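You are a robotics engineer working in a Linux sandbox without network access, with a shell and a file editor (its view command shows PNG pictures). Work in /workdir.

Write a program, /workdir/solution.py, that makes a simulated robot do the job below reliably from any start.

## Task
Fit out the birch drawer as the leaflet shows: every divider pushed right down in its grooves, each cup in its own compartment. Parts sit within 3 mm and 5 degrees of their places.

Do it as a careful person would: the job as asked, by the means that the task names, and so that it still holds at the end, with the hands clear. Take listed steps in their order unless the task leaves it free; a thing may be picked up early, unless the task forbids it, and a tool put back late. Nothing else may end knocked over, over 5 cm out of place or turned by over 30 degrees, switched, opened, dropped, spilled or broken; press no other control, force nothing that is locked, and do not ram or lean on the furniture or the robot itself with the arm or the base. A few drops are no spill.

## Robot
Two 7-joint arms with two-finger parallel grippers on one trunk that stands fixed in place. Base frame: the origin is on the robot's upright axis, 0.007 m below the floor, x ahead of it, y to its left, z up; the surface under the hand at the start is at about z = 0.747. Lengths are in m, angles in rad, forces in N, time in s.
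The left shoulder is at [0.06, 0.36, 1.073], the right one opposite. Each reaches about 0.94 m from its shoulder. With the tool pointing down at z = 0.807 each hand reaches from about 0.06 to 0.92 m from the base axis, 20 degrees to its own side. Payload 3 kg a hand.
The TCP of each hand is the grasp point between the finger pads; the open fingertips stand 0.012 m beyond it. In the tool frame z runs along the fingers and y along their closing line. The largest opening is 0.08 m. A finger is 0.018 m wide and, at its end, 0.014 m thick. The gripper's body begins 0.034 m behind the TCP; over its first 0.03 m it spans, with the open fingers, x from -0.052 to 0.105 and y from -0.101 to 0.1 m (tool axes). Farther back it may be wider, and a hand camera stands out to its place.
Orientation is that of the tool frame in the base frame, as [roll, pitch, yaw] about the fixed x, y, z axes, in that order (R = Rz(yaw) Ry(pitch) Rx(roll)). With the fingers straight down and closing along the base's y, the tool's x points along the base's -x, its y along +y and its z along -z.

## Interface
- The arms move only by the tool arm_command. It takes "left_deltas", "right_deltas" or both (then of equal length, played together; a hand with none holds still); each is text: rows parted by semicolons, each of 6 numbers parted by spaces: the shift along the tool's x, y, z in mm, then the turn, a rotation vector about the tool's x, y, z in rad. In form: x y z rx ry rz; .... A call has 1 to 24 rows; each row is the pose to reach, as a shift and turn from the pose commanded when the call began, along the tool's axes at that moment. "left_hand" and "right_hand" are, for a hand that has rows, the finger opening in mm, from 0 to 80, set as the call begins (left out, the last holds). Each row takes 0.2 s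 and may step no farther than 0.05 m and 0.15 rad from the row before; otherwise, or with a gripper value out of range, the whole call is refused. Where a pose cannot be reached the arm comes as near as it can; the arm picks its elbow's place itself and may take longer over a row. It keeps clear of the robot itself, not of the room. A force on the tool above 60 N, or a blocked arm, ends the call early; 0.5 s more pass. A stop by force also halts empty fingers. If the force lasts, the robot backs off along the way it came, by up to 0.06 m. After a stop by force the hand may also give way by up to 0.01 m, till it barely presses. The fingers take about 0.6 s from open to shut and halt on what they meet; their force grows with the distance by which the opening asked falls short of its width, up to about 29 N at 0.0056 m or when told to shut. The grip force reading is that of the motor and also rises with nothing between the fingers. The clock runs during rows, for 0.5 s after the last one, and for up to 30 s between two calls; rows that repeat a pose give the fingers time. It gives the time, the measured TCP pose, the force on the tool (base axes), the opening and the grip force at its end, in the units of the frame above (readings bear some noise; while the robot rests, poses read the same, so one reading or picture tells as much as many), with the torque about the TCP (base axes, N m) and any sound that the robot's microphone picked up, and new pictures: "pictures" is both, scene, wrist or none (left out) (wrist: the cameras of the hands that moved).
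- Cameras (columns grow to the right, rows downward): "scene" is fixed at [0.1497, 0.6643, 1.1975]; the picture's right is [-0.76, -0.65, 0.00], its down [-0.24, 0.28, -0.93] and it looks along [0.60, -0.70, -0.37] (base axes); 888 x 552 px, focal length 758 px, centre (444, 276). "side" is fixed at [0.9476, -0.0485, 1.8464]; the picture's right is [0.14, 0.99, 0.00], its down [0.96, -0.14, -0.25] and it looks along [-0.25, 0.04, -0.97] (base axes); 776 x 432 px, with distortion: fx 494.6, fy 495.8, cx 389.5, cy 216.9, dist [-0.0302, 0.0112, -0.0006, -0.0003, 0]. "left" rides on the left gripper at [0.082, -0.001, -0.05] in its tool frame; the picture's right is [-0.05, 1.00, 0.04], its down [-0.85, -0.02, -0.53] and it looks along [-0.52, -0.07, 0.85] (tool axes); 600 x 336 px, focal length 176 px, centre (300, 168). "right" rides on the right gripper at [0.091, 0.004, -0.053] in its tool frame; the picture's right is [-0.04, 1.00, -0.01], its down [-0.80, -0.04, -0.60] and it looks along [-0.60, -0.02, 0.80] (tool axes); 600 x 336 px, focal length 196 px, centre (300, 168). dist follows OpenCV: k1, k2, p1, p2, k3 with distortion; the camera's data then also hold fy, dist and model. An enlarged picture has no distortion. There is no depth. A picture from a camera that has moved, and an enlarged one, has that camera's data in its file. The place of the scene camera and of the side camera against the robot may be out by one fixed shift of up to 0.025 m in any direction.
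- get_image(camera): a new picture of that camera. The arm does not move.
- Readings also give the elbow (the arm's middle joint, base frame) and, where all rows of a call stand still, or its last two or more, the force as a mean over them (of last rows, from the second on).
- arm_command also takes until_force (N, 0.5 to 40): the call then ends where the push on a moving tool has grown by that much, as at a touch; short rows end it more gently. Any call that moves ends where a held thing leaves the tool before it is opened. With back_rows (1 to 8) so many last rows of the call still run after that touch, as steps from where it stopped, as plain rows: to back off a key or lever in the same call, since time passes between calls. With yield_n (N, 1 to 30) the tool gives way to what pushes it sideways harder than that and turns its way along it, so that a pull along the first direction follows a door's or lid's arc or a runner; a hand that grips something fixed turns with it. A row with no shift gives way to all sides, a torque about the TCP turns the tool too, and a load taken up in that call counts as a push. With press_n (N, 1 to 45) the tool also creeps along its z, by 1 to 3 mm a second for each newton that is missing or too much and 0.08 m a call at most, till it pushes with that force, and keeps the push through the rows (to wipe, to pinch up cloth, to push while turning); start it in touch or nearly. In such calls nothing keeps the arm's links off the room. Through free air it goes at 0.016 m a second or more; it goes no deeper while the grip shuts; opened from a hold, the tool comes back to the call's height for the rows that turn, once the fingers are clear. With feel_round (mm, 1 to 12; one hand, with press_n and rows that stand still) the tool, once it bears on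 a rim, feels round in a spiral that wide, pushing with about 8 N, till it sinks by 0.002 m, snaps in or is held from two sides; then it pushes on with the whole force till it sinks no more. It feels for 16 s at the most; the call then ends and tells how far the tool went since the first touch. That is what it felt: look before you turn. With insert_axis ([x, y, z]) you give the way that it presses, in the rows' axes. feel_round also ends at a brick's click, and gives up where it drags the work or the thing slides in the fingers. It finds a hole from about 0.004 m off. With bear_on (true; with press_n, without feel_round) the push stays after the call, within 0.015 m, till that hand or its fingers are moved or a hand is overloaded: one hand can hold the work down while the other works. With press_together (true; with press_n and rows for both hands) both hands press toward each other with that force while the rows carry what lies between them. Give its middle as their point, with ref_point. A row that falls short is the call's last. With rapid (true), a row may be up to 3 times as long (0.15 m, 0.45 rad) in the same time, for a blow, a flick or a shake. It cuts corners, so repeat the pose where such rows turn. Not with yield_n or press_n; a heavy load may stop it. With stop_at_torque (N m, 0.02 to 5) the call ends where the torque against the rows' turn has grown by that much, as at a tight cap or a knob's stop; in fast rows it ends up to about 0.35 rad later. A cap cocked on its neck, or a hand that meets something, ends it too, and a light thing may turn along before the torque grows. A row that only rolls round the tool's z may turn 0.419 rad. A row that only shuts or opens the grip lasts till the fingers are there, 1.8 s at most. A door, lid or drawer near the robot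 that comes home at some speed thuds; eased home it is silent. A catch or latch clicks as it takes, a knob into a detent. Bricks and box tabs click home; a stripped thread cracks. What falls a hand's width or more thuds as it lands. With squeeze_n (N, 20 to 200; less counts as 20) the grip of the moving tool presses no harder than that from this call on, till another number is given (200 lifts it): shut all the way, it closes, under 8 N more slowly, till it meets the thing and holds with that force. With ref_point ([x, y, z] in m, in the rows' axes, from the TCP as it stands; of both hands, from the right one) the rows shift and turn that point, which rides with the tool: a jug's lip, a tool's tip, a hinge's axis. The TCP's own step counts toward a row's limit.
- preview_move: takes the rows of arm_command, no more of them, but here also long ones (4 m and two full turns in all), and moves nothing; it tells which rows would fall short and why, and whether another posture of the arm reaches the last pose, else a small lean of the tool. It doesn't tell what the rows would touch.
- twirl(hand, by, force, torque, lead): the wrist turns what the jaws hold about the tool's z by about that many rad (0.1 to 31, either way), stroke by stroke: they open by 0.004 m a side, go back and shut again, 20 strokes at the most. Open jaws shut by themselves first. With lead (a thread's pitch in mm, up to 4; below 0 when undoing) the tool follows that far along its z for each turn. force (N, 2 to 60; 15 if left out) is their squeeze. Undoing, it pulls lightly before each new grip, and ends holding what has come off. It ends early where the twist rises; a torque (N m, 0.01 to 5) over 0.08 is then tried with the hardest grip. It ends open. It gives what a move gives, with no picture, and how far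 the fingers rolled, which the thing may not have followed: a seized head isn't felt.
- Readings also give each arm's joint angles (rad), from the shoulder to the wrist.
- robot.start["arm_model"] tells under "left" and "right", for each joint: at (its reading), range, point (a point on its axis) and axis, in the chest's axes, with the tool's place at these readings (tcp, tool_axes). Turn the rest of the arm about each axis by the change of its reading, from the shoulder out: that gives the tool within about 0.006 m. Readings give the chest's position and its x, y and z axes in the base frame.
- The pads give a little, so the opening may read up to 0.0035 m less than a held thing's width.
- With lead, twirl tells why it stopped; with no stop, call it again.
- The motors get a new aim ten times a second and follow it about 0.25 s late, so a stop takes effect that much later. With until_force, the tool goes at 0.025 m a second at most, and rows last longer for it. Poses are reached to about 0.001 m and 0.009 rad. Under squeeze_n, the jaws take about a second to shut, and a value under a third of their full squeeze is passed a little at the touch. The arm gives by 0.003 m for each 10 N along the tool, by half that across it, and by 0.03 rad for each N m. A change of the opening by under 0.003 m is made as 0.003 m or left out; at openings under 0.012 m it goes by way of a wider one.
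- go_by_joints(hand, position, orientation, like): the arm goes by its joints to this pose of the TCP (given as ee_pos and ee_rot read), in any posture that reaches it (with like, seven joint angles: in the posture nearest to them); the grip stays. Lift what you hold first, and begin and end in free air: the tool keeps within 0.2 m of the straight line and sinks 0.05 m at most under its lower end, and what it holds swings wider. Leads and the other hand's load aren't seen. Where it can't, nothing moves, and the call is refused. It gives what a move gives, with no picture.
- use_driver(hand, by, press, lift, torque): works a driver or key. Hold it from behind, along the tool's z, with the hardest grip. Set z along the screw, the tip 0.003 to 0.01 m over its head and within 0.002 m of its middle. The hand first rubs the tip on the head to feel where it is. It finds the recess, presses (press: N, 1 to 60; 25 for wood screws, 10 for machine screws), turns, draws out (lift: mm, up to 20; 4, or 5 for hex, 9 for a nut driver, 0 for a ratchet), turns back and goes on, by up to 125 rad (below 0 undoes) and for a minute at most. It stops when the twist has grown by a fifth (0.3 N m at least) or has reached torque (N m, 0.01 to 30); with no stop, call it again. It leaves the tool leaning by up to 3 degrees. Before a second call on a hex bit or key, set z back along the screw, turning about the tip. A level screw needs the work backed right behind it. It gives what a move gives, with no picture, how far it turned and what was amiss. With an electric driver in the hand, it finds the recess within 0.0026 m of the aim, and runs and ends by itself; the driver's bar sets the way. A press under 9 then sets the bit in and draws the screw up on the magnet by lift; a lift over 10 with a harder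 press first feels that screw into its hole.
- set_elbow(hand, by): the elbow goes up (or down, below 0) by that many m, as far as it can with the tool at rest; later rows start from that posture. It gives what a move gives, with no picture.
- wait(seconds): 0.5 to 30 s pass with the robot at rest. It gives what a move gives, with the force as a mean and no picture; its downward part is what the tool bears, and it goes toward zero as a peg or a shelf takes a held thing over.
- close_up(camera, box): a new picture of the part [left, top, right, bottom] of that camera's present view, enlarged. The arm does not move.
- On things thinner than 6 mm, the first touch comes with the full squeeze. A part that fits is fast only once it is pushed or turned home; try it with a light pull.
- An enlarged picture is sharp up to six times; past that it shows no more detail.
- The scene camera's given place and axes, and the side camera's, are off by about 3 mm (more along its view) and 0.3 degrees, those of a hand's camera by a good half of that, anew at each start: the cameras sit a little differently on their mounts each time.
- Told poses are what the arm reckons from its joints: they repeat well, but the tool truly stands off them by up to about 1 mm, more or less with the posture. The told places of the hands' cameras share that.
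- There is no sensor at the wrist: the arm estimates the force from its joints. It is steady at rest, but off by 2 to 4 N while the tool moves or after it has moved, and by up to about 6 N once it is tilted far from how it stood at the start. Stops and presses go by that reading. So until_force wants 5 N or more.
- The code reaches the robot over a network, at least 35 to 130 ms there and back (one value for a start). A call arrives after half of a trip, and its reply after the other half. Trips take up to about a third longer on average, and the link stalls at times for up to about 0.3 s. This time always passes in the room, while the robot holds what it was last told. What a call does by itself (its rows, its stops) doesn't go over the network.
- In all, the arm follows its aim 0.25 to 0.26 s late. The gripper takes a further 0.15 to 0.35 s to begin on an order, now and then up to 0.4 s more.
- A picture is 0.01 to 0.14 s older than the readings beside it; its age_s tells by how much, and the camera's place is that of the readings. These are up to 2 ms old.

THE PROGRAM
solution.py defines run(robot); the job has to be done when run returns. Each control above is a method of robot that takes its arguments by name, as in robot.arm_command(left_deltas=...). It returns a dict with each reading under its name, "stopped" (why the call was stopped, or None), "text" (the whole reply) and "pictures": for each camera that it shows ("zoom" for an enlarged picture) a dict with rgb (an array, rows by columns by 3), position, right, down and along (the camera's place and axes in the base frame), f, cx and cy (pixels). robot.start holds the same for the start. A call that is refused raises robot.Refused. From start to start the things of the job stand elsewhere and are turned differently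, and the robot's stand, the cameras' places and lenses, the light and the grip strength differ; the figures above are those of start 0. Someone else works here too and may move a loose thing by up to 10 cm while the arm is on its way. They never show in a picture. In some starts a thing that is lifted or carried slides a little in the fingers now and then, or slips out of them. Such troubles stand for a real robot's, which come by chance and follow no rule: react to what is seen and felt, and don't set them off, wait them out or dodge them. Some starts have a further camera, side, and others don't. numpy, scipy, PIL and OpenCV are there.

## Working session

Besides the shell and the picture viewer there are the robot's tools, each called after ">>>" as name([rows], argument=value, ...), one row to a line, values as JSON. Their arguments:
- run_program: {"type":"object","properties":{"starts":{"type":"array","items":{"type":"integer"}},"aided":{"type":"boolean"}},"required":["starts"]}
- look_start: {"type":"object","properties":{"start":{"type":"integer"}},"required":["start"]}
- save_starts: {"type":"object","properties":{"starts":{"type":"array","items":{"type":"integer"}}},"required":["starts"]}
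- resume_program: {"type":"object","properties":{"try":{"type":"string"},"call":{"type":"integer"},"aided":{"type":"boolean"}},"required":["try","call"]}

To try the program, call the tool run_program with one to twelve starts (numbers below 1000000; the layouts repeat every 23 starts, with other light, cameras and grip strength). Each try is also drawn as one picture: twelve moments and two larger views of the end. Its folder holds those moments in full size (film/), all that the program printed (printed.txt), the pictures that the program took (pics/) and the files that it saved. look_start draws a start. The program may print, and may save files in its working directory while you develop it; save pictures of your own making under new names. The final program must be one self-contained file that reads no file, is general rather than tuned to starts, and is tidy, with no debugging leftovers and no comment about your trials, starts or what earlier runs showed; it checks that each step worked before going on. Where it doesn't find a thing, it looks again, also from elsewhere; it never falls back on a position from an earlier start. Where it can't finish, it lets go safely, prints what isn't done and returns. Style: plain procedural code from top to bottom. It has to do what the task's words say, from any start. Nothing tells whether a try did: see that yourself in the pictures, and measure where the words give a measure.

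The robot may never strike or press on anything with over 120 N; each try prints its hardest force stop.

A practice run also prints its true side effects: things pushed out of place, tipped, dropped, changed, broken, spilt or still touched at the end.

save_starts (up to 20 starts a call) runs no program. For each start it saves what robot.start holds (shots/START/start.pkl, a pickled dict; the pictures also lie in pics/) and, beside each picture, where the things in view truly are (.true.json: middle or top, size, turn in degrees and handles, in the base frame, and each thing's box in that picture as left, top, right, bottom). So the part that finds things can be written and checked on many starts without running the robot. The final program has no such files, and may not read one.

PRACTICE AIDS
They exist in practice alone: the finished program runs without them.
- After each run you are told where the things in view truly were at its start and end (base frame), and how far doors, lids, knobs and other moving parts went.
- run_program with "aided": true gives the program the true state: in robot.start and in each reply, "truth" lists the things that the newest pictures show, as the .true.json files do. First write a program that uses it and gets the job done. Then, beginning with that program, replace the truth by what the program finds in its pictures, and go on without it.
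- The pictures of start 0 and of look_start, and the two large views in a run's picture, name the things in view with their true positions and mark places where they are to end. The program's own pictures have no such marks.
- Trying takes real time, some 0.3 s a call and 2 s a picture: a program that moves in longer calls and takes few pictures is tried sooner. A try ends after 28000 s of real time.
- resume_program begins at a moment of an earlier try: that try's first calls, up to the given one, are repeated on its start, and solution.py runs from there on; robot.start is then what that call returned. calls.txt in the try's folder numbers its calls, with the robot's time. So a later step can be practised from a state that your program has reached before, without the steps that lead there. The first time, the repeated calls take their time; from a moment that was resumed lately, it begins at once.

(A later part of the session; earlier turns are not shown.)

```bash
cd /workdir; cat src/00_head.py src/30_look.py src/80_setup.py
```

```text
from functools import cache, partial
from itertools import permutations

import cv2
import numpy as np
from numpy.linalg import inv, norm
from scipy.ndimage import gaussian_filter
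from scipy.spatial import ConvexHull
from scipy.spatial.distance import cdist
from scipy.spatial.transform import Rotation

UP = np.array([0.0, 0.0, 1.0])
HANDS = ('left', 'right')

# The arms.
UPPER_ARM, FOREARM, FOREARM_KINK, WRIST_BACK, WRIST_OUT = 0.327, 0.393, 0.21, 0.207, 0.088
STRETCH = 0.716
ARM_STIFFNESS, HARDEST_PUSH = 3300, 56
ROLL_MIDDLE, ROLL_SPAN = {'left': -0.785, 'right': 0.785}, 2.75

# Balls (x, y, z, radius) round the fingers, the hand, its camera and the wrist, in the tool's axes.
HAND_BALLS = np.array([[0, 45, 0, 15], [0, -45, 0, 15], [0, 80, -60, 38], [0, -80, -60, 38], [-35, 0, -60, 25], [95, 0, -65, 38],
                       [0, 0, -140, 60], [0, 0, -250, 70]]) / 1000

# The edges of a shut finger that its camera sees, in the tool's axes.
FINGER_EDGES = np.array([[[9, 2, 9.54], [9, 13, 9.54]], [[9, 9.4, -4], [9, 9.4, 8.5]], [[9, 14.29, -4], [9, 14.29, 8.5]],
                         [[-9, 1, -5.48], [-9, 5.5, -5.48]], [[-7, 8.46, -5.48], [7, 8.46, -5.48]]]) / 1000

# About how high the work lies; the true height is measured.
TABLE = 0.747

# Nothing is put down nearer to the robot than this.
NEAREST = 0.34

# The kit at its nominal size; the real size is this times a measured scale.
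DRAWER_DEPTH, DRAWER_WIDTH, DRAWER_HEIGHT, WALL, FLOOR = 0.264, 0.404, 0.061, 0.012, 0.006
THICK, HEIGHT = 0.010, 0.045
GROOVE_WIDTH, GROOVE_DEPTH = 0.0116, 0.0035
LENGTH = {'rail': 0.385, 'grooved': 0.167, 'short': 0.073}
COLUMN, ROW = 0.078, 0.040
RAIL_X, GROOVED_X, BACK_X = 0.047, -0.039, 0.086
RACK_FLOOR, RACK_TOP = 0.006, 0.016
CUP_RADIUS, CUP_WALL, CUP_HEIGHT = 0.029, 0.0032, 0.062
LEAFLET_WIDTH, LEAFLET_HEIGHT, LEAFLET_FOOT, LEAFLET_LEAN = 0.42, 0.307, 0.005, np.pi / 6

# How much wider than a thing the fingers open to take it and to let it go.
TAKING_PLAY = {'rail': 0.010, 'grooved': 0.016, 'short': 0.014, 'cup': 0.018}
LEAVING_PLAY = {'rail': 0.012, 'grooved': 0.012, 'short': 0.010, 'cup': 0.012}

# Walls thinner than this are held gently.
THIN = 0.006

# Where a board can be taken, counted from its middle.
GRIP_OFFSETS = {'rail': (0, 0.022, 0.058, 0.078, 0.098, 0.136, 0.158, 0.18), 'grooved': (0.02, 0.058), 'short': (0, 0.012, 0.022, 0.028)}

COUNT = {'rail': 1, 'grooved': 4, 'short': 7, 'cup': 3}
HUES = (80, 80, 12)
BLUENESS = {'red cup': -0.36, 'white cup': -0.03, 'blue cup': 0.24}

S = {}


class Setback(Exception):
    """A step went wrong and can be tried again after a fresh look."""


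class Stuck(Exception):
    """The job cannot go on."""



# ---------------------------------------------------------------- looking

def parked(hand):
    """Beside the drawer, and far enough out for the elbow to stay over the shoulder."""
    return off_wall(pose([0.46, side_of(hand) * max(side_of(hand) * S['home'][1] + 0.43, 0.34), 0.98], tool_axes(0)), 0.06)


def park(hand):
    for _ in range(3):
        if norm(gap(S['aim'][hand], parked(hand))[0]) < 0.02 or travel(hand, parked(hand), S['table'] + 0.18):
            return
        move(hand, off_wall(shifted(S['aim'][hand], [0, 0.04 * side_of(hand), 0.005]), 0.025), until_force=10)


def snap(hand, points=None, most=4.0):
    """A view from a hand's camera, enlarged as far as the points, if any, allow."""
    camera = S['camera'][hand]
    size, zoom = camera['size'], 1.0
    if points is not None:
        pixels = np.clip(project(dict(camera, eye=tool(hand) @ camera['mount']), points), 0, size)
        low, high = pixels.min(0), pixels.max(0)
        zoom = min(most, *(size / (high - low + 1)))
    if zoom < 1.1:
        picture = S['robot'].get_image(camera=hand)['pictures'][hand]
    else:
        corner = np.clip((low + high - size / zoom) / 2, 0, size - size / zoom)
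        picture = S['robot'].close_up(camera=hand, box=np.r_[corner, corner + size / zoom].tolist())['pictures']['zoom']
    T = eye_of(picture) @ inv(camera['told'])
    image = picture['rgb'].astype(np.float32)
    return {'image': np.uint8(image), 'smooth': cv2.GaussianBlur(image, (0, 0), 0.6), 'field': edge_field(image),
            'unclaimed': np.ones(image.shape[:2], np.uint8), 'hand': hand,
            'f': picture['f'], 'centre': np.array([picture['cx'], picture['cy']]),
            'eye': T @ camera['mount'], 'tool': T, 'blinds': [(T, hand_boxes(opening(hand)))]}


def viewpoint(hand, target, yaw, tilt, distance):
    """The tool pose at which the camera faces along yaw and sees the target at that tilt from plumb."""
    axes = tool_axes(yaw, max(0.44 - tilt, -0.4))
    eye = target + distance * turn(UP * yaw) @ [-np.sin(tilt), 0, np.cos(tilt)]
    return pose(eye - axes @ S['camera'][hand]['mount'][:3, 3], axes)


def look(hand, target, yaw, tilt, distance):
    """Aims the camera at the target, as near to that tilt as the arm allows."""
    park(other(hand))
    for lean in np.arange(tilt, 1.0, 0.05):
        goal = viewpoint(hand, target, yaw, lean, distance)
        if reaches(hand, goal, 0.70):
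            return travel(hand, goal, S['table'] + 0.18, rest=3)
    return False


def watch(hand, T):
    """Brings the idle hand to where it sees the face of a board at T, from its own side of the table."""
    options = []
    for yaw in -side_of(hand) * np.radians(np.arange(30, 151, 5)):
        goal = viewpoint(hand, np.r_[T[:2, 3], S['table'] + 0.08], yaw, 1.15, 0.35)
        if reaches(hand, goal, 0.69) and goal[0, 3] < 0.8 and wall_room(goal) > 0.08:
            options.append((abs(np.cos(yaw - yaw_of(T))) ** 2 + 0.1 * abs(yaw), goal))
    need(options, 'the idle hand cannot look on')
    travel(hand, min(options, key=lambda option: option[0])[1], S['table'] + 0.18, width=0.08, rest=3)


def calibrate(hand):
    """Finds how the camera truly sits on the hand, from the edges of the fingers."""
    told, fits = S['camera'][hand]['told'], []
    for y in (0.3, 0.2, 0.36):
        travel(hand, pose([0.45, y * side_of(hand), 0.97], tool_axes(0, 0.7)), 0.97, rest=3, width=0.08)
        view = dict(snap(hand, tool(hand)[None, :3, 3], 2.2), blinds=[])
        edges = FINGER_EDGES + [0, opening(hand) / 2, 0]
        fingers = np.concatenate([edges, edges * [1, -1, 1]]), np.zeros((1, 2, 3))
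        for depth in np.arange(-10, 11) / 1000:
            T = best_shift([view], *fingers, view['tool'], (lattice([0.007, 0.007, 0], 0.0003) + UP * depth) @ told[:3, :3].T)[1]
            T, _, share = fit_edges([view], *fingers, T, [0.002] * 3 + [0.0023] * 3 + [0], reach=2.0)
            fits.append((share, inv(T) @ view['eye']))
        share, S['camera'][hand]['mount'] = max(fits + [(0.5, told)], key=lambda fit: fit[0])
        log('calib', hand, share, mm(told, S['camera'][hand]['mount']))
        if share > 0.8:
            return


def corners(kind, T, margin=0.0):
    boxes = shape(kind)[1]
    low, high = boxes[:, 0].min(0) - [margin, margin, 0], boxes[:, 1].max(0) + [margin, margin, 0]
    return carry(T, np.stack(np.meshgrid(*zip(low, high)), -1).reshape(-1, 3))


def outline(kind, scale=None):
    """The edges round the top of a standing thing."""
    edges = shape(kind, scale)[0]
    if kind in LENGTH:
        x, y, z = edges.max((0, 1))
        return ring(rectangle(x, y), z)
    return edges[(edges[..., 2] > edges[..., 2].max() - 1e-6).all(1)]


def cup_ring(walls):
    """Points round a cup's top, so many wall thicknesses in from its outside."""
    share = 1 - walls * CUP_WALL / CUP_RADIUS
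    return outline('cup')[:48, 0] * [share, share, 1]


def find_drawer():
    """Finds the drawer, and with it the table's height and the scale of the kit."""
    for hand, y in (('left', 0.0), ('right', -0.1), ('left', 0.25), ('right', -0.3)):
        look(hand, [0.66, y, S['table'] + DRAWER_HEIGHT], -0.3 * side_of(hand), 0.3, 0.42)
        wide = snap(hand)
        yaws = np.radians(np.arange(-36, 37, 2))
        score, x, y, yaw, scale = max(
            detect([wide], outline('drawer', s), S['table'] + DRAWER_HEIGHT * s, (0.64, y), (0.2, 0.35), yaws, 0.004)[0] + (s,)
            for s in np.arange(0.88, 1.13, 0.02))
        if score < 0.35:
            continue
        T, growth, _ = fit_edges([wide], *shape('drawer', scale), upright(x, y, S['table'], yaw), [0.01, 0.01, 0, 0, 0, 0.05, 0.03])
        S['scale'] = scale = scale * growth
        look(hand, carry(T, [-0.02, 0, DRAWER_HEIGHT]), -0.3 * side_of(hand), 0.3, 0.18)
        views = [snap(hand)]
        # One view leaves the distance open: a nearer one picks it along that view's rays.
        eye, trials = wide['eye'][:3, 3], []
        for k in np.arange(0.92, 1.08, 0.003):
            placed = pose(eye + (T[:3, 3] - eye) * k, T[:3, :3])
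            trials.append(best_shift(views, *shape('drawer', scale * k), placed, lattice([0.002, 0.002, 0], 0.001)) + (scale * k,))
        _, T, scale = max(trials, key=lambda trial: trial[0])
        T, growth, share = fit_edges(views + [wide], *shape('drawer', scale), T, [0.01, 0.01, 0.01, 0, 0, 0.05, 0.03])
        if share > 0.5:
            # The grooves in the side walls tell which way round it stands.
            edges, boxes = shape('drawer', scale * growth)
            grooves = edges[(abs(edges[:, 0, 0]) < 0.1 * scale) & (np.ptp(edges[..., 2], axis=1) > 0.01)]
            T = max((T, T @ upright(0, 0, 0, np.pi)), key=lambda T: best_shift(views, grooves, boxes, T, lattice([0.002, 0.002, 0], 0.0005))[0])
            S.update(drawer={'kind': 'drawer', 'T': T}, home=T[:3, 3], scale=scale * growth, table=T[2, 3])
            return wide
    raise Stuck('the drawer was not found')


def find_wall():
    """Finds the line, right of the kit, where the table's colour ends."""
    look('right', S['home'] - [0.1, 0.25, 0], 0, 0.2, 0.38)
    view = snap('right')
    yaw, distance = choices(np.radians(np.arange(-25, 25, 0.5)), np.arange(0.48, 0.95, 0.003))
    normals = turn(yaw[:, None] * UP)[..., 1]
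    lines = (S['home'] - normals * distance[:, None])[:, None] + np.cross(normals, UP)[:, None] * np.linspace(-0.25, 0.25, 30)[:, None]
    inside, outside = (project(view, lines + side * normals[:, None]) for side in (0.006, -0.006))
    steps = np.diff(np.log((read_pixels(view['smooth'], inside) + 1) / (read_pixels(view['smooth'], outside) + 1)))
    scores = norm((np.clip(steps, -0.2, 0.2) * in_frame(view, outside)[..., None]).mean(1), axis=1)
    best = scores.argmax()
    S['wall'] = np.r_[normals[best], distance[best] - normals[best] @ S['home']]
    log('wall %.1f %.3f %.2f %.2f' % (np.degrees(yaw[best]), distance[best], scores.max(), scores[abs(distance - distance[best]) > 0.04].max()))


def find_leaflet(views):
    soft = [softened(view, view['f'] / 150) for view in views]
    trials, fits = [], []
    for yaw in np.radians(np.arange(-30, 31, 1.5)):
        T = upright(*S['drawer']['T'][:3, 3] + [0.3, 0, LEAFLET_FOOT], yaw) @ pose(np.zeros(3), turn([0, LEAFLET_LEAN, 0]))
        trials.append(best_shift(soft, *shape('leaflet'), T, lattice([0.14, 0.22, 0], 0.004) @ T[:3, :3]))
    for _, T in sorted(trials, key=lambda trial: -trial[0])[:6]:
        for reach in (6.0, 4.0):
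            T, _, share = fit_edges(views, *shape('leaflet'), T, [0.01, 0.01, 0.01, 0.02, 0, 0.02, 0], reach)
        fits.append((share, T))
    S['leaflet'] = {'kind': 'leaflet', 'T': max(fits, key=lambda fit: fit[0])[1]}
    log('leaflet %.2f' % max(fit[0] for fit in fits), S['leaflet']['T'][:3, 3] * 1000, np.degrees(yaw_of(S['leaflet']['T'])))


def nearest_views(views, T, count=6):
    """The views that have this place nearest to their middle."""
    return sorted(views, key=lambda view: norm(carry(inv(view['eye']), T[:3, 3]) * [0.7, 1, 0.4]))[:count]


def colours_at(view, points, solids):
    pixels = project(view, points)
    u, v = np.rint(pixels[in_frame(view, pixels) & ~hidden(view, points, solids)]).astype(int).T
    return view['smooth'][v, u]


def learn_colours(views):
    """Notes the colours of the tops and of the sides of the parts as they stand."""
    floor = carry(S['drawer']['T'], lattice([0.08, 0.15, 0], 0.01) + UP * 0.008)
    for hand in HANDS:
        S['camera'][hand]['tint'] = np.median(np.concatenate([colours_at(view, floor, []) for view in views if view['hand'] == hand]), 0)
    for thing in loose():
        points, normals = skin(thing['kind'], 1000)
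        top, side = normals[:, 2] > 0.5, (normals[:, 2] < 0.5) & (points[:, 2] > RACK_TOP)
        faces = [(points[top] * [1, 0.6, 1], normals[top]), (points[side], normals[side])]
        for face, outward in faces + [(cup_ring(0.5), np.tile(UP, (48, 1)))] * (thing['kind'] == 'cup'):
            cells = []
            for view in views:
                eye = carry(inv(thing['T']), view['eye'][:3, 3])
                facing = face[outward @ eye > 0.35 * norm(eye)]
                cells.extend(hues(view, colours_at(view, carry(thing['T'], facing), solids_but(None))))
            if len(cells) > 30:
                S['hues'].setdefault(thing['kind'], []).append(np.array(cells))


def weigh_colours(views):
    """Works out how typical each colour is of each kind of part in these views: 0 at best, falling with the odds."""
    def density(cells):
        return gaussian_filter(np.bincount(cells, minlength=np.prod(HUES)).reshape(HUES) / len(cells), [1.1, 1.1, 0.7]).ravel()

    def blend(top, side):
        """A leaning face is lit in between a top and a side."""
        return np.ravel_multi_index(np.add(*(np.unravel_index(np.resize(cells, 500), HUES) for cells in (top, side))) // 2, HUES)

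    usual = density(np.concatenate([hues(view, view['smooth'][::3, ::3]).ravel() for view in views]))
    for kind, faces in S['hues'].items():
        samples = faces + [blend(*pair) for pair in zip(faces, faces[1:])]
        odds = [np.log(density(cells) / (usual + 1e-6) + 1e-6) for cells in samples]
        S['typical'][kind] = np.clip(np.max([each - np.median(each[cells]) for each, cells in zip(odds, samples)], 0), -6, 0)


def blueness(views, T):
    rim = carry(T, cup_ring(0.5))
    colour = np.median(np.concatenate([colours_at(view, rim, []) for view in nearest_views(views, T, 3)] + [np.ones((1, 3))]), 0)
    return (colour[2] - colour[0]) / colour.sum()


def name_cups(views):
    cups = [thing for thing in loose() if thing['kind'] == 'cup']
    colours = [blueness(views, cup['T']) for cup in cups]
    free = [name for name in BLUENESS if all(thing['name'] != name for thing in fitted())]
    names = min(permutations(free, len(cups)), key=lambda names: norm([BLUENESS[name] - colour for name, colour in zip(names, colours)]))
    log('   colours', np.array(colours), names)
    for cup, name in zip(cups, names):
        cup['name'] = name


def missing(kind):
    return COUNT[kind] - sum(thing['kind'] == kind for thing in S['things'])


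def claim(views, thing):
    """Strikes a known thing's edges out of the views."""
    for view in views:
        points = visible_marks(view, shape(thing['kind'])[0], thing['T'], [solid(thing)], 1.5)[0]
        u, v = np.rint(project(view, carry(thing['T'], points))).astype(int).T
        keep = np.ones_like(view['unclaimed'])
        keep[v, u] = 0
        view['unclaimed'] *= cv2.erode(keep, np.ones((3, 3), np.uint8))
        view['field'] *= view['unclaimed'][..., None]


def refit(views, kind, T, play, solids):
    """Fits a thing that may have shifted and turned on what it rests on. Gives pose and the share of edges found."""
    steep = np.minimum(abs(T[2, :3]), 1)
    give = np.r_[play * np.sqrt(1 - steep ** 2), 0.04 * steep * [1, 1, kind != 'cup'], 0]
    return fit_edges(nearest_views(views, T), *shape(kind), T, give, solids=solids)[::2]


def stands(T):
    return T[2, 2] > 0.99


def standing_poses(views, kind, level):
    """Poses of a part, upright at that level over the table, that would account for stray edges."""
    top, floor = outline(kind), S['table'] + level * S['scale']
    yaws = [0] if kind == 'cup' else np.arange(0, np.pi, 0.0045 / LENGTH[kind])
    places = detect(views, top, floor + top[0, 0, 2], (0.66, S['drawer']['T'][1, 3]), (0.4, 0.66), yaws, 0.002, 24, solids_but(None))
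    return [refit(views, kind, upright(x, y, floor, yaw), 0.002, solids_but(None))[0] for _, x, y, yaw in places]


def laid_down(kind):
    """A thing's pose as it lies on its side, about the middle of its underside."""
    _, y, z = shape(kind)[0].max((0, 1))
    return pose([0, z / 2, y], turn([np.pi / 2, 0, 0]))


def lying_poses(views, kind):
    """Poses of a board, flat on the drawer's floor, that would account for stray edges."""
    floor, face = S['table'] + FLOOR * S['scale'], ring(rectangle(LENGTH[kind] / 2, HEIGHT / 2), THICK) * S['scale']
    yaws = np.arange(0, np.pi, 0.0045 / LENGTH[kind])
    places = detect(views, face, floor + face[0, 0, 2], S['drawer']['T'][:2, 3], (0.15, 0.22), yaws, 0.002, 12, solids_but(None))
    return [refit(views, kind, upright(x, y, floor, yaw) @ laid_down(kind), 0.002, solids_but(None))[0] for _, x, y, yaw in places]


def flipped(kind, T, axis):
    middle = pose(UP * shape(kind)[0][..., 2].max() / 2)
    return T @ middle @ pose(np.zeros(3), turn(np.eye(3)[axis] * np.pi)) @ inv(middle)


def in_drawer(kind, T):
    x, y, _ = abs(carry(inv(S['drawer']['T']), corners(kind, T).mean(0))) / S['scale']
    return x < DRAWER_DEPTH / 2 and y < DRAWER_WIDTH / 2


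def merits(views, points, normals, marks, poses):
    """For each of many poses of a thing: how well its skin covers the stray colour, how well its marks
    lie on the stray edges, and how well it keeps out of the known things."""
    planes = np.c_[normals, -(normals * points).sum(1)].T
    skin_points, edge_points = (np.c_[group, np.ones(len(group))].T for group in (points, marks))
    colour = edges = 0
    for view in views:
        seen_at, eyes = (inv(view['eye']) @ poses)[:, :3], inv(poses) @ view['eye'][:, 3]
        areas = np.maximum(eyes @ planes, 0) / cdist(eyes[:, :3], points) ** 3
        colour += (areas * read_chart(view, 'stray colour', seen_at @ skin_points)).mean(1)
        edges += read_chart(view, 'stray edges', seen_at @ edge_points).mean(1)
    outside = distances((poses[:, :3] @ skin_points[:, ::3]).swapaxes(1, 2).reshape(-1, 3), solids_but(None), 0) > -0.001
    return np.c_[colour, edges, outside.reshape(len(poses), -1).mean(1)]


def tumble(views, kind, spot, weights, random):
    """A random search about a spot, from coarse to fine, for the pose with the most merit."""
    (points, normals), edges = skin(kind), shape(kind)[0]
    lengths = np.cumsum(norm(edges[:, 1] - edges[:, 0], axis=1))
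    marks = along_edges(edges, np.diff(np.rint(200 * lengths / lengths[-1]), prepend=0).astype(int))[0]
    middle = pose(UP * points[:, 2].max() / 2)
    turning = np.minimum(0.025 / norm((points - middle[:3, 3])[:, None] * (1 - np.eye(3)), axis=2).max(0), 0.7)
    angles = random.uniform(-1, 1, (1200, 3)) * [np.pi, 2 * turning[1], np.pi]
    poses = pose(random.normal(spot, [0.003, 0.003, 0.01], (1200, 3)), Rotation.from_euler('ZYX', angles).as_matrix()) @ inv(middle)
    for spread in 0.75 ** np.arange(13):
        poses[:, 2, 3] = np.maximum(poses[:, 2, 3], S['table'] - (poses[:, 2, :3] @ points.T).min(1))
        best = poses[np.argsort(-merits(views, points, normals, marks, poses) @ weights)[:10]]
        shifts, spins = random.normal(0, spread, (2, 200, 3))
        poses = best[np.arange(200) % 10] @ middle @ pose(shifts * (0.008 + np.ptp(points, axis=0) / 8), turn(spins * turning)) @ inv(middle)
    return best[0]


def chart_strays(view, kind, tolerance):
    """Charts the edges, and the patches of a part's colour, that no known thing accounts for."""
    if 'depth' not in view:
        view['depth'] = depth_map(view, solids_but(None))
        view['known'] = cv2.dilate(np.uint8(view['depth'] < depth_map(dict(view, blinds=[]), [solid(S['drawer'])])), None)
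    gain = np.clip(1 + S['typical'][kind][hues(view, view['smooth'][::2, ::2])] / tolerance, -1, 1 - view['known'])
    view['stray colour'] = cv2.GaussianBlur(gain, (0, 0), 0.7)
    view['stray edges'] = np.subtract(*(cv2.GaussianBlur(norm(view['field'], axis=2), (0, 0), blur)[::2, ::2] for blur in (1.5, 6)))


def fallen_poses(views, kind):
    """Poses of a part, in any attitude, that would account for stray colour and edges."""
    spots = lattice([0.4, 0.66, 0.04], 0.008) + [0.66, S['drawer']['T'][1, 3], S['table'] + 0.045]
    floor, swing, poses = S['table'] + FLOOR * S['scale'], 0.002 / shape(kind)[0][..., 0].max(), []
    for tolerance in (1.0, 2.5):
        votes = 0
        for view in views:
            chart_strays(view, kind, tolerance)
            votes += read_chart(view, 'stray colour', carry(inv(view['eye']), spots).T)
        for weight in (3, 20, 100) * 9:
            spot = spots[votes.argmax()]
            votes *= np.minimum(0.85 + 2 * norm(spots - spot, axis=1), 1) * (spots != spot).any(1)
            T = tumble(nearest_views(views, pose(spot), 8), kind, spot, [1, weight, 100], S['random'])
            T = T if T[2, 2] > 0 else flipped(kind, T, 0)
            T = T if T[2, 1] > 0 else flipped(kind, T, 2)
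            give = [0.002] * 3 + [0.05, swing, swing * (kind != 'cup'), 0]
            T = fit_edges(nearest_views(views, T), *shape(kind), T, give, solids=solids_but(None))[0]
            x, y, z = corners(kind, T).mean(0)
            if kind != 'cup' and in_drawer(kind, T) and z < floor + 0.013:
                T = refit(views, kind, upright(x, y, floor, yaw_of(T)) @ laid_down(kind), 0.003, solids_but(None))[0]
            poses.append(T)
    return poses


def sunken_poses(views, thing):
    """Poses of a part, last known over the drawer, that may have slid straight down."""
    kind, T, give = thing['kind'], thing['T'], [0.001, 0.001, 0.004, 0.01, 0.05, 0.01, 0]
    heights = S['table'] + FLOOR * S['scale'] + np.arange(0, HEIGHT * (in_drawer(kind, T) and T[2, 2] > 0.97), 0.004)
    return [fit_edges(nearest_views(views, T), *shape(kind), at_height(T, z), give, solids=solids_but(None))[0] for z in heights]


def hollowness(views, T):
    """Above 0 if the views show a rim round the upper end of a cup at T, below 0 if they show that end plain."""
    rim, inside = (carry(T, cup_ring(walls)) for walls in (0.6, 2.0))
    total = 0
    for view in nearest_views(views, T, 10):
        pixels = project(view, np.array([rim, inside]))
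        clear = in_frame(view, pixels).all(0) & ~hidden(view, inside, solids_but(None)) & (norm(pixels[0] - pixels[1], axis=1) > 2.5)
        if clear.sum() > 8 and carry(inv(T), view['eye'][:3, 3])[2] > CUP_HEIGHT + 0.03:
            contrast = abs(np.subtract(*np.log(read_pixels(view['smooth'], pixels[:, clear]).sum(-1) + 10)))
            total += (min(np.quantile(contrast, 0.75), 0.55) - 0.26) * norm(pixels[0] - pixels[1], axis=1)[clear].sum()
    return total


def wrong_end_up(views, kind, T):
    log('   hollow', hollowness(views, T), hollowness(views, flipped('cup', T, 0))) if kind == 'cup' and not stands(T) else 0
    return kind == 'cup' and hollowness(views, T) < hollowness(views, flipped(kind, T, 0))


def evidence(views, kind, T):
    """How well its colour and the unclaimed edges, both along it and across, bear out a thing at T."""
    edges, boxes = shape(kind)
    core, solids = carry(T, box_points(boxes * [0.8, 0.5, 0.5], 0.004) + UP * 0.01), solids_but(None) + [(T, boxes)]
    if clearance(core, solids[:-1]) < 0 or core[:, 0].mean() < NEAREST - 0.06 or S['wall'] @ np.r_[core.mean(0), 1] < 0:
        return 0
    totals, counts, likeness = np.zeros(2), np.full(2, 30.0), [0]
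    for view in nearest_views(views, T):
        points, directions = visible_marks(view, edges, T, solids)
        if len(points):
            lengthwise = abs(directions[:, 0]) > 0.707
            totals += np.bincount(lengthwise, agreement(view, T, points, directions), 2)
            counts += np.bincount(lengthwise, minlength=2)
        if kind in S['typical']:
            likeness.extend(S['typical'][kind][hues(view, colours_at(view, carry(T, skin(kind)[0]), solids))])
    belief = 0.75 ** sum(norm(spot - core.mean(0)) < 0.06 and not stands(T) for spot in S['empty'])
    return belief * np.sqrt(np.maximum(totals / counts, 0).prod()) * np.interp(np.mean(likeness), [-5, -0.5], [0.6 * (kind == 'cup'), 1])


def adopt(views, kind, poses, least):
    """Adds the best borne out of these poses to the known things."""
    trials = [(np.inf, T) for T in poses]
    while trials and missing(kind):
        bound, T = trials.pop()
        score = evidence(views, kind, T)
        if score >= bound:
            S['things'].append({'kind': kind, 'T': flipped(kind, T, 0) if wrong_end_up(views, kind, T) else T, 'name': kind})
            claim(views, S['things'][-1])
            log('   found', kind, '%.2f' % score, T[:3, 3] * 1000, '%.0f' % np.degrees(yaw_of(T)), '%.0f' % np.degrees(np.arccos(min(T[2, 2], 1))), off(S['things'][-1]))
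        elif score > least:
            trials = sorted(trials + [(score, T)], key=lambda trial: trial[0])


def look_down(targets):
    views = []
    for x, y in targets:
        hand = HANDS[int(y < S['drawer']['T'][1, 3] / 2)]
        target = np.array([x, y, S['table'] + 0.05])
        look(hand, target, 0, 0.1, 0.26)
        views.append(snap(hand, [target], 1.5))
    return views


def move_drawer_to(T):
    S['drawer']['T'] = T
    for thing in fitted():
        thing['T'] = T @ thing['place']


def follow_drawer(views):
    T, top = S['drawer']['T'], outline('drawer')
    yaws = yaw_of(T) + np.radians(np.arange(-30, 31, 1))
    _, x, y, yaw = detect(views, top, S['table'] + top[0, 0, 2], T[:2, 3], (0.15, 0.15), yaws, 0.003)[0]
    T = fit_edges(views, *shape('drawer'), upright(x, y, S['table'], yaw), [0.005, 0.005, 0, 0, 0, 0.03, 0], reach=4.0)[0]
    log('   follow', mm(S['drawer']['T'], T))
    move_drawer_to(T)


def look_round(spots):
    middle, before = S['home'][:2], S['drawer']['T'][:3, 3]
    views = look_down([middle + (x, side * y) for side in (1, -1) for x, y in spots] + [middle + (spots[1][0], 0.54)])
    follow_drawer(views)
    if norm(S['drawer']['T'][:3, 3] - before) > 0.025:
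        S['home'] = S['home'] + S['drawer']['T'][:3, 3] - before
    return views


def survey(wide=None):
    """Looks all over the table for the parts that are not fitted yet; for those that do not stand where they
    should, it looks a second time from elsewhere. The first survey is given a wide view."""
    before, S['things'] = loose(), fitted()
    views = look_round([(-0.17, 0.11), (0.02, 0.11), (0.2, 0.11), (0.2, 0.36), (0.02, 0.36), (-0.15, 0.33)])
    if wide:
        find_leaflet([wide] + views)
    for thing in others(None):
        claim(views, thing)
    known = {kind: [refit(views, kind, thing['T'], 0.002, solids_but(None))[0] for thing in before if thing['kind'] == kind] for kind in COUNT}
    for kind in COUNT:
        poses = standing_poses(views, kind, RACK_FLOOR * (kind != 'cup')) if wide else known[kind]
        adopt(views, kind, filter(stands, poses), 0.22)
    if wide:
        learn_colours(views)
    weigh_colours(views)
    if any(map(missing, COUNT)):
        more = look_round([(-0.26, 0.04), (-0.06, 0.02), (0.14, 0.02), (0.12, 0.24), (0.1, 0.42), (-0.07, 0.42), (-0.07, 0.24), (-0.26, 0.24)])
        for thing in others(None):
            claim(more, thing)
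        views += more
        for kind in filter(missing, COUNT):
            poses = known[kind] + [T for thing in before if thing['kind'] == kind for T in sunken_poses(views, thing)]
            poses += [T for T in standing_poses(views, kind, FLOOR) if in_drawer(kind, T) or (wide and kind != 'cup')]
            if kind == 'cup':
                poses += [T for T in standing_poses(views, kind, FLOOR + HEIGHT) if in_drawer(kind, T)]
                poses += [T for T in standing_poses(views, kind, 0) if not in_drawer(kind, T)]
            else:
                poses += [T for T in lying_poses(views, kind) if in_drawer(kind, T)]
            poses += fallen_poses(views, kind) if kind in S['typical'] else []
            adopt(views, kind, poses, 0.18)
    name_cups(views)


def set_up(robot):
    start = robot.start
    chest = pose(start['chest position'], np.array(start['chest axes']).T)
    S.clear()
    S.update(robot=robot, reading=start, shoulder={}, aim={}, trust={}, overloads={}, camera={}, things=[], failed=[], empty=[], dragged=[],
             hues={}, typical={}, table=TABLE, random=np.random.default_rng(0), home=np.zeros(3), wall=np.array([0, 1, 0, 10]))
    for hand in HANDS:
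        picture = start['pictures'][hand]
        mount = inv(tool(hand)) @ eye_of(picture)
        S['camera'][hand] = {'told': mount, 'mount': mount, 'f': picture['f'], 'size': np.array(picture['rgb'].shape[1::-1], float),
                             'centre': np.array([picture['cx'], picture['cy']])}
        S['shoulder'][hand] = carry(chest, start['arm_model'][hand]['point'][0])
        S['aim'][hand], S['trust'][hand], S['overloads'][hand] = tool(hand), 2, 0
```

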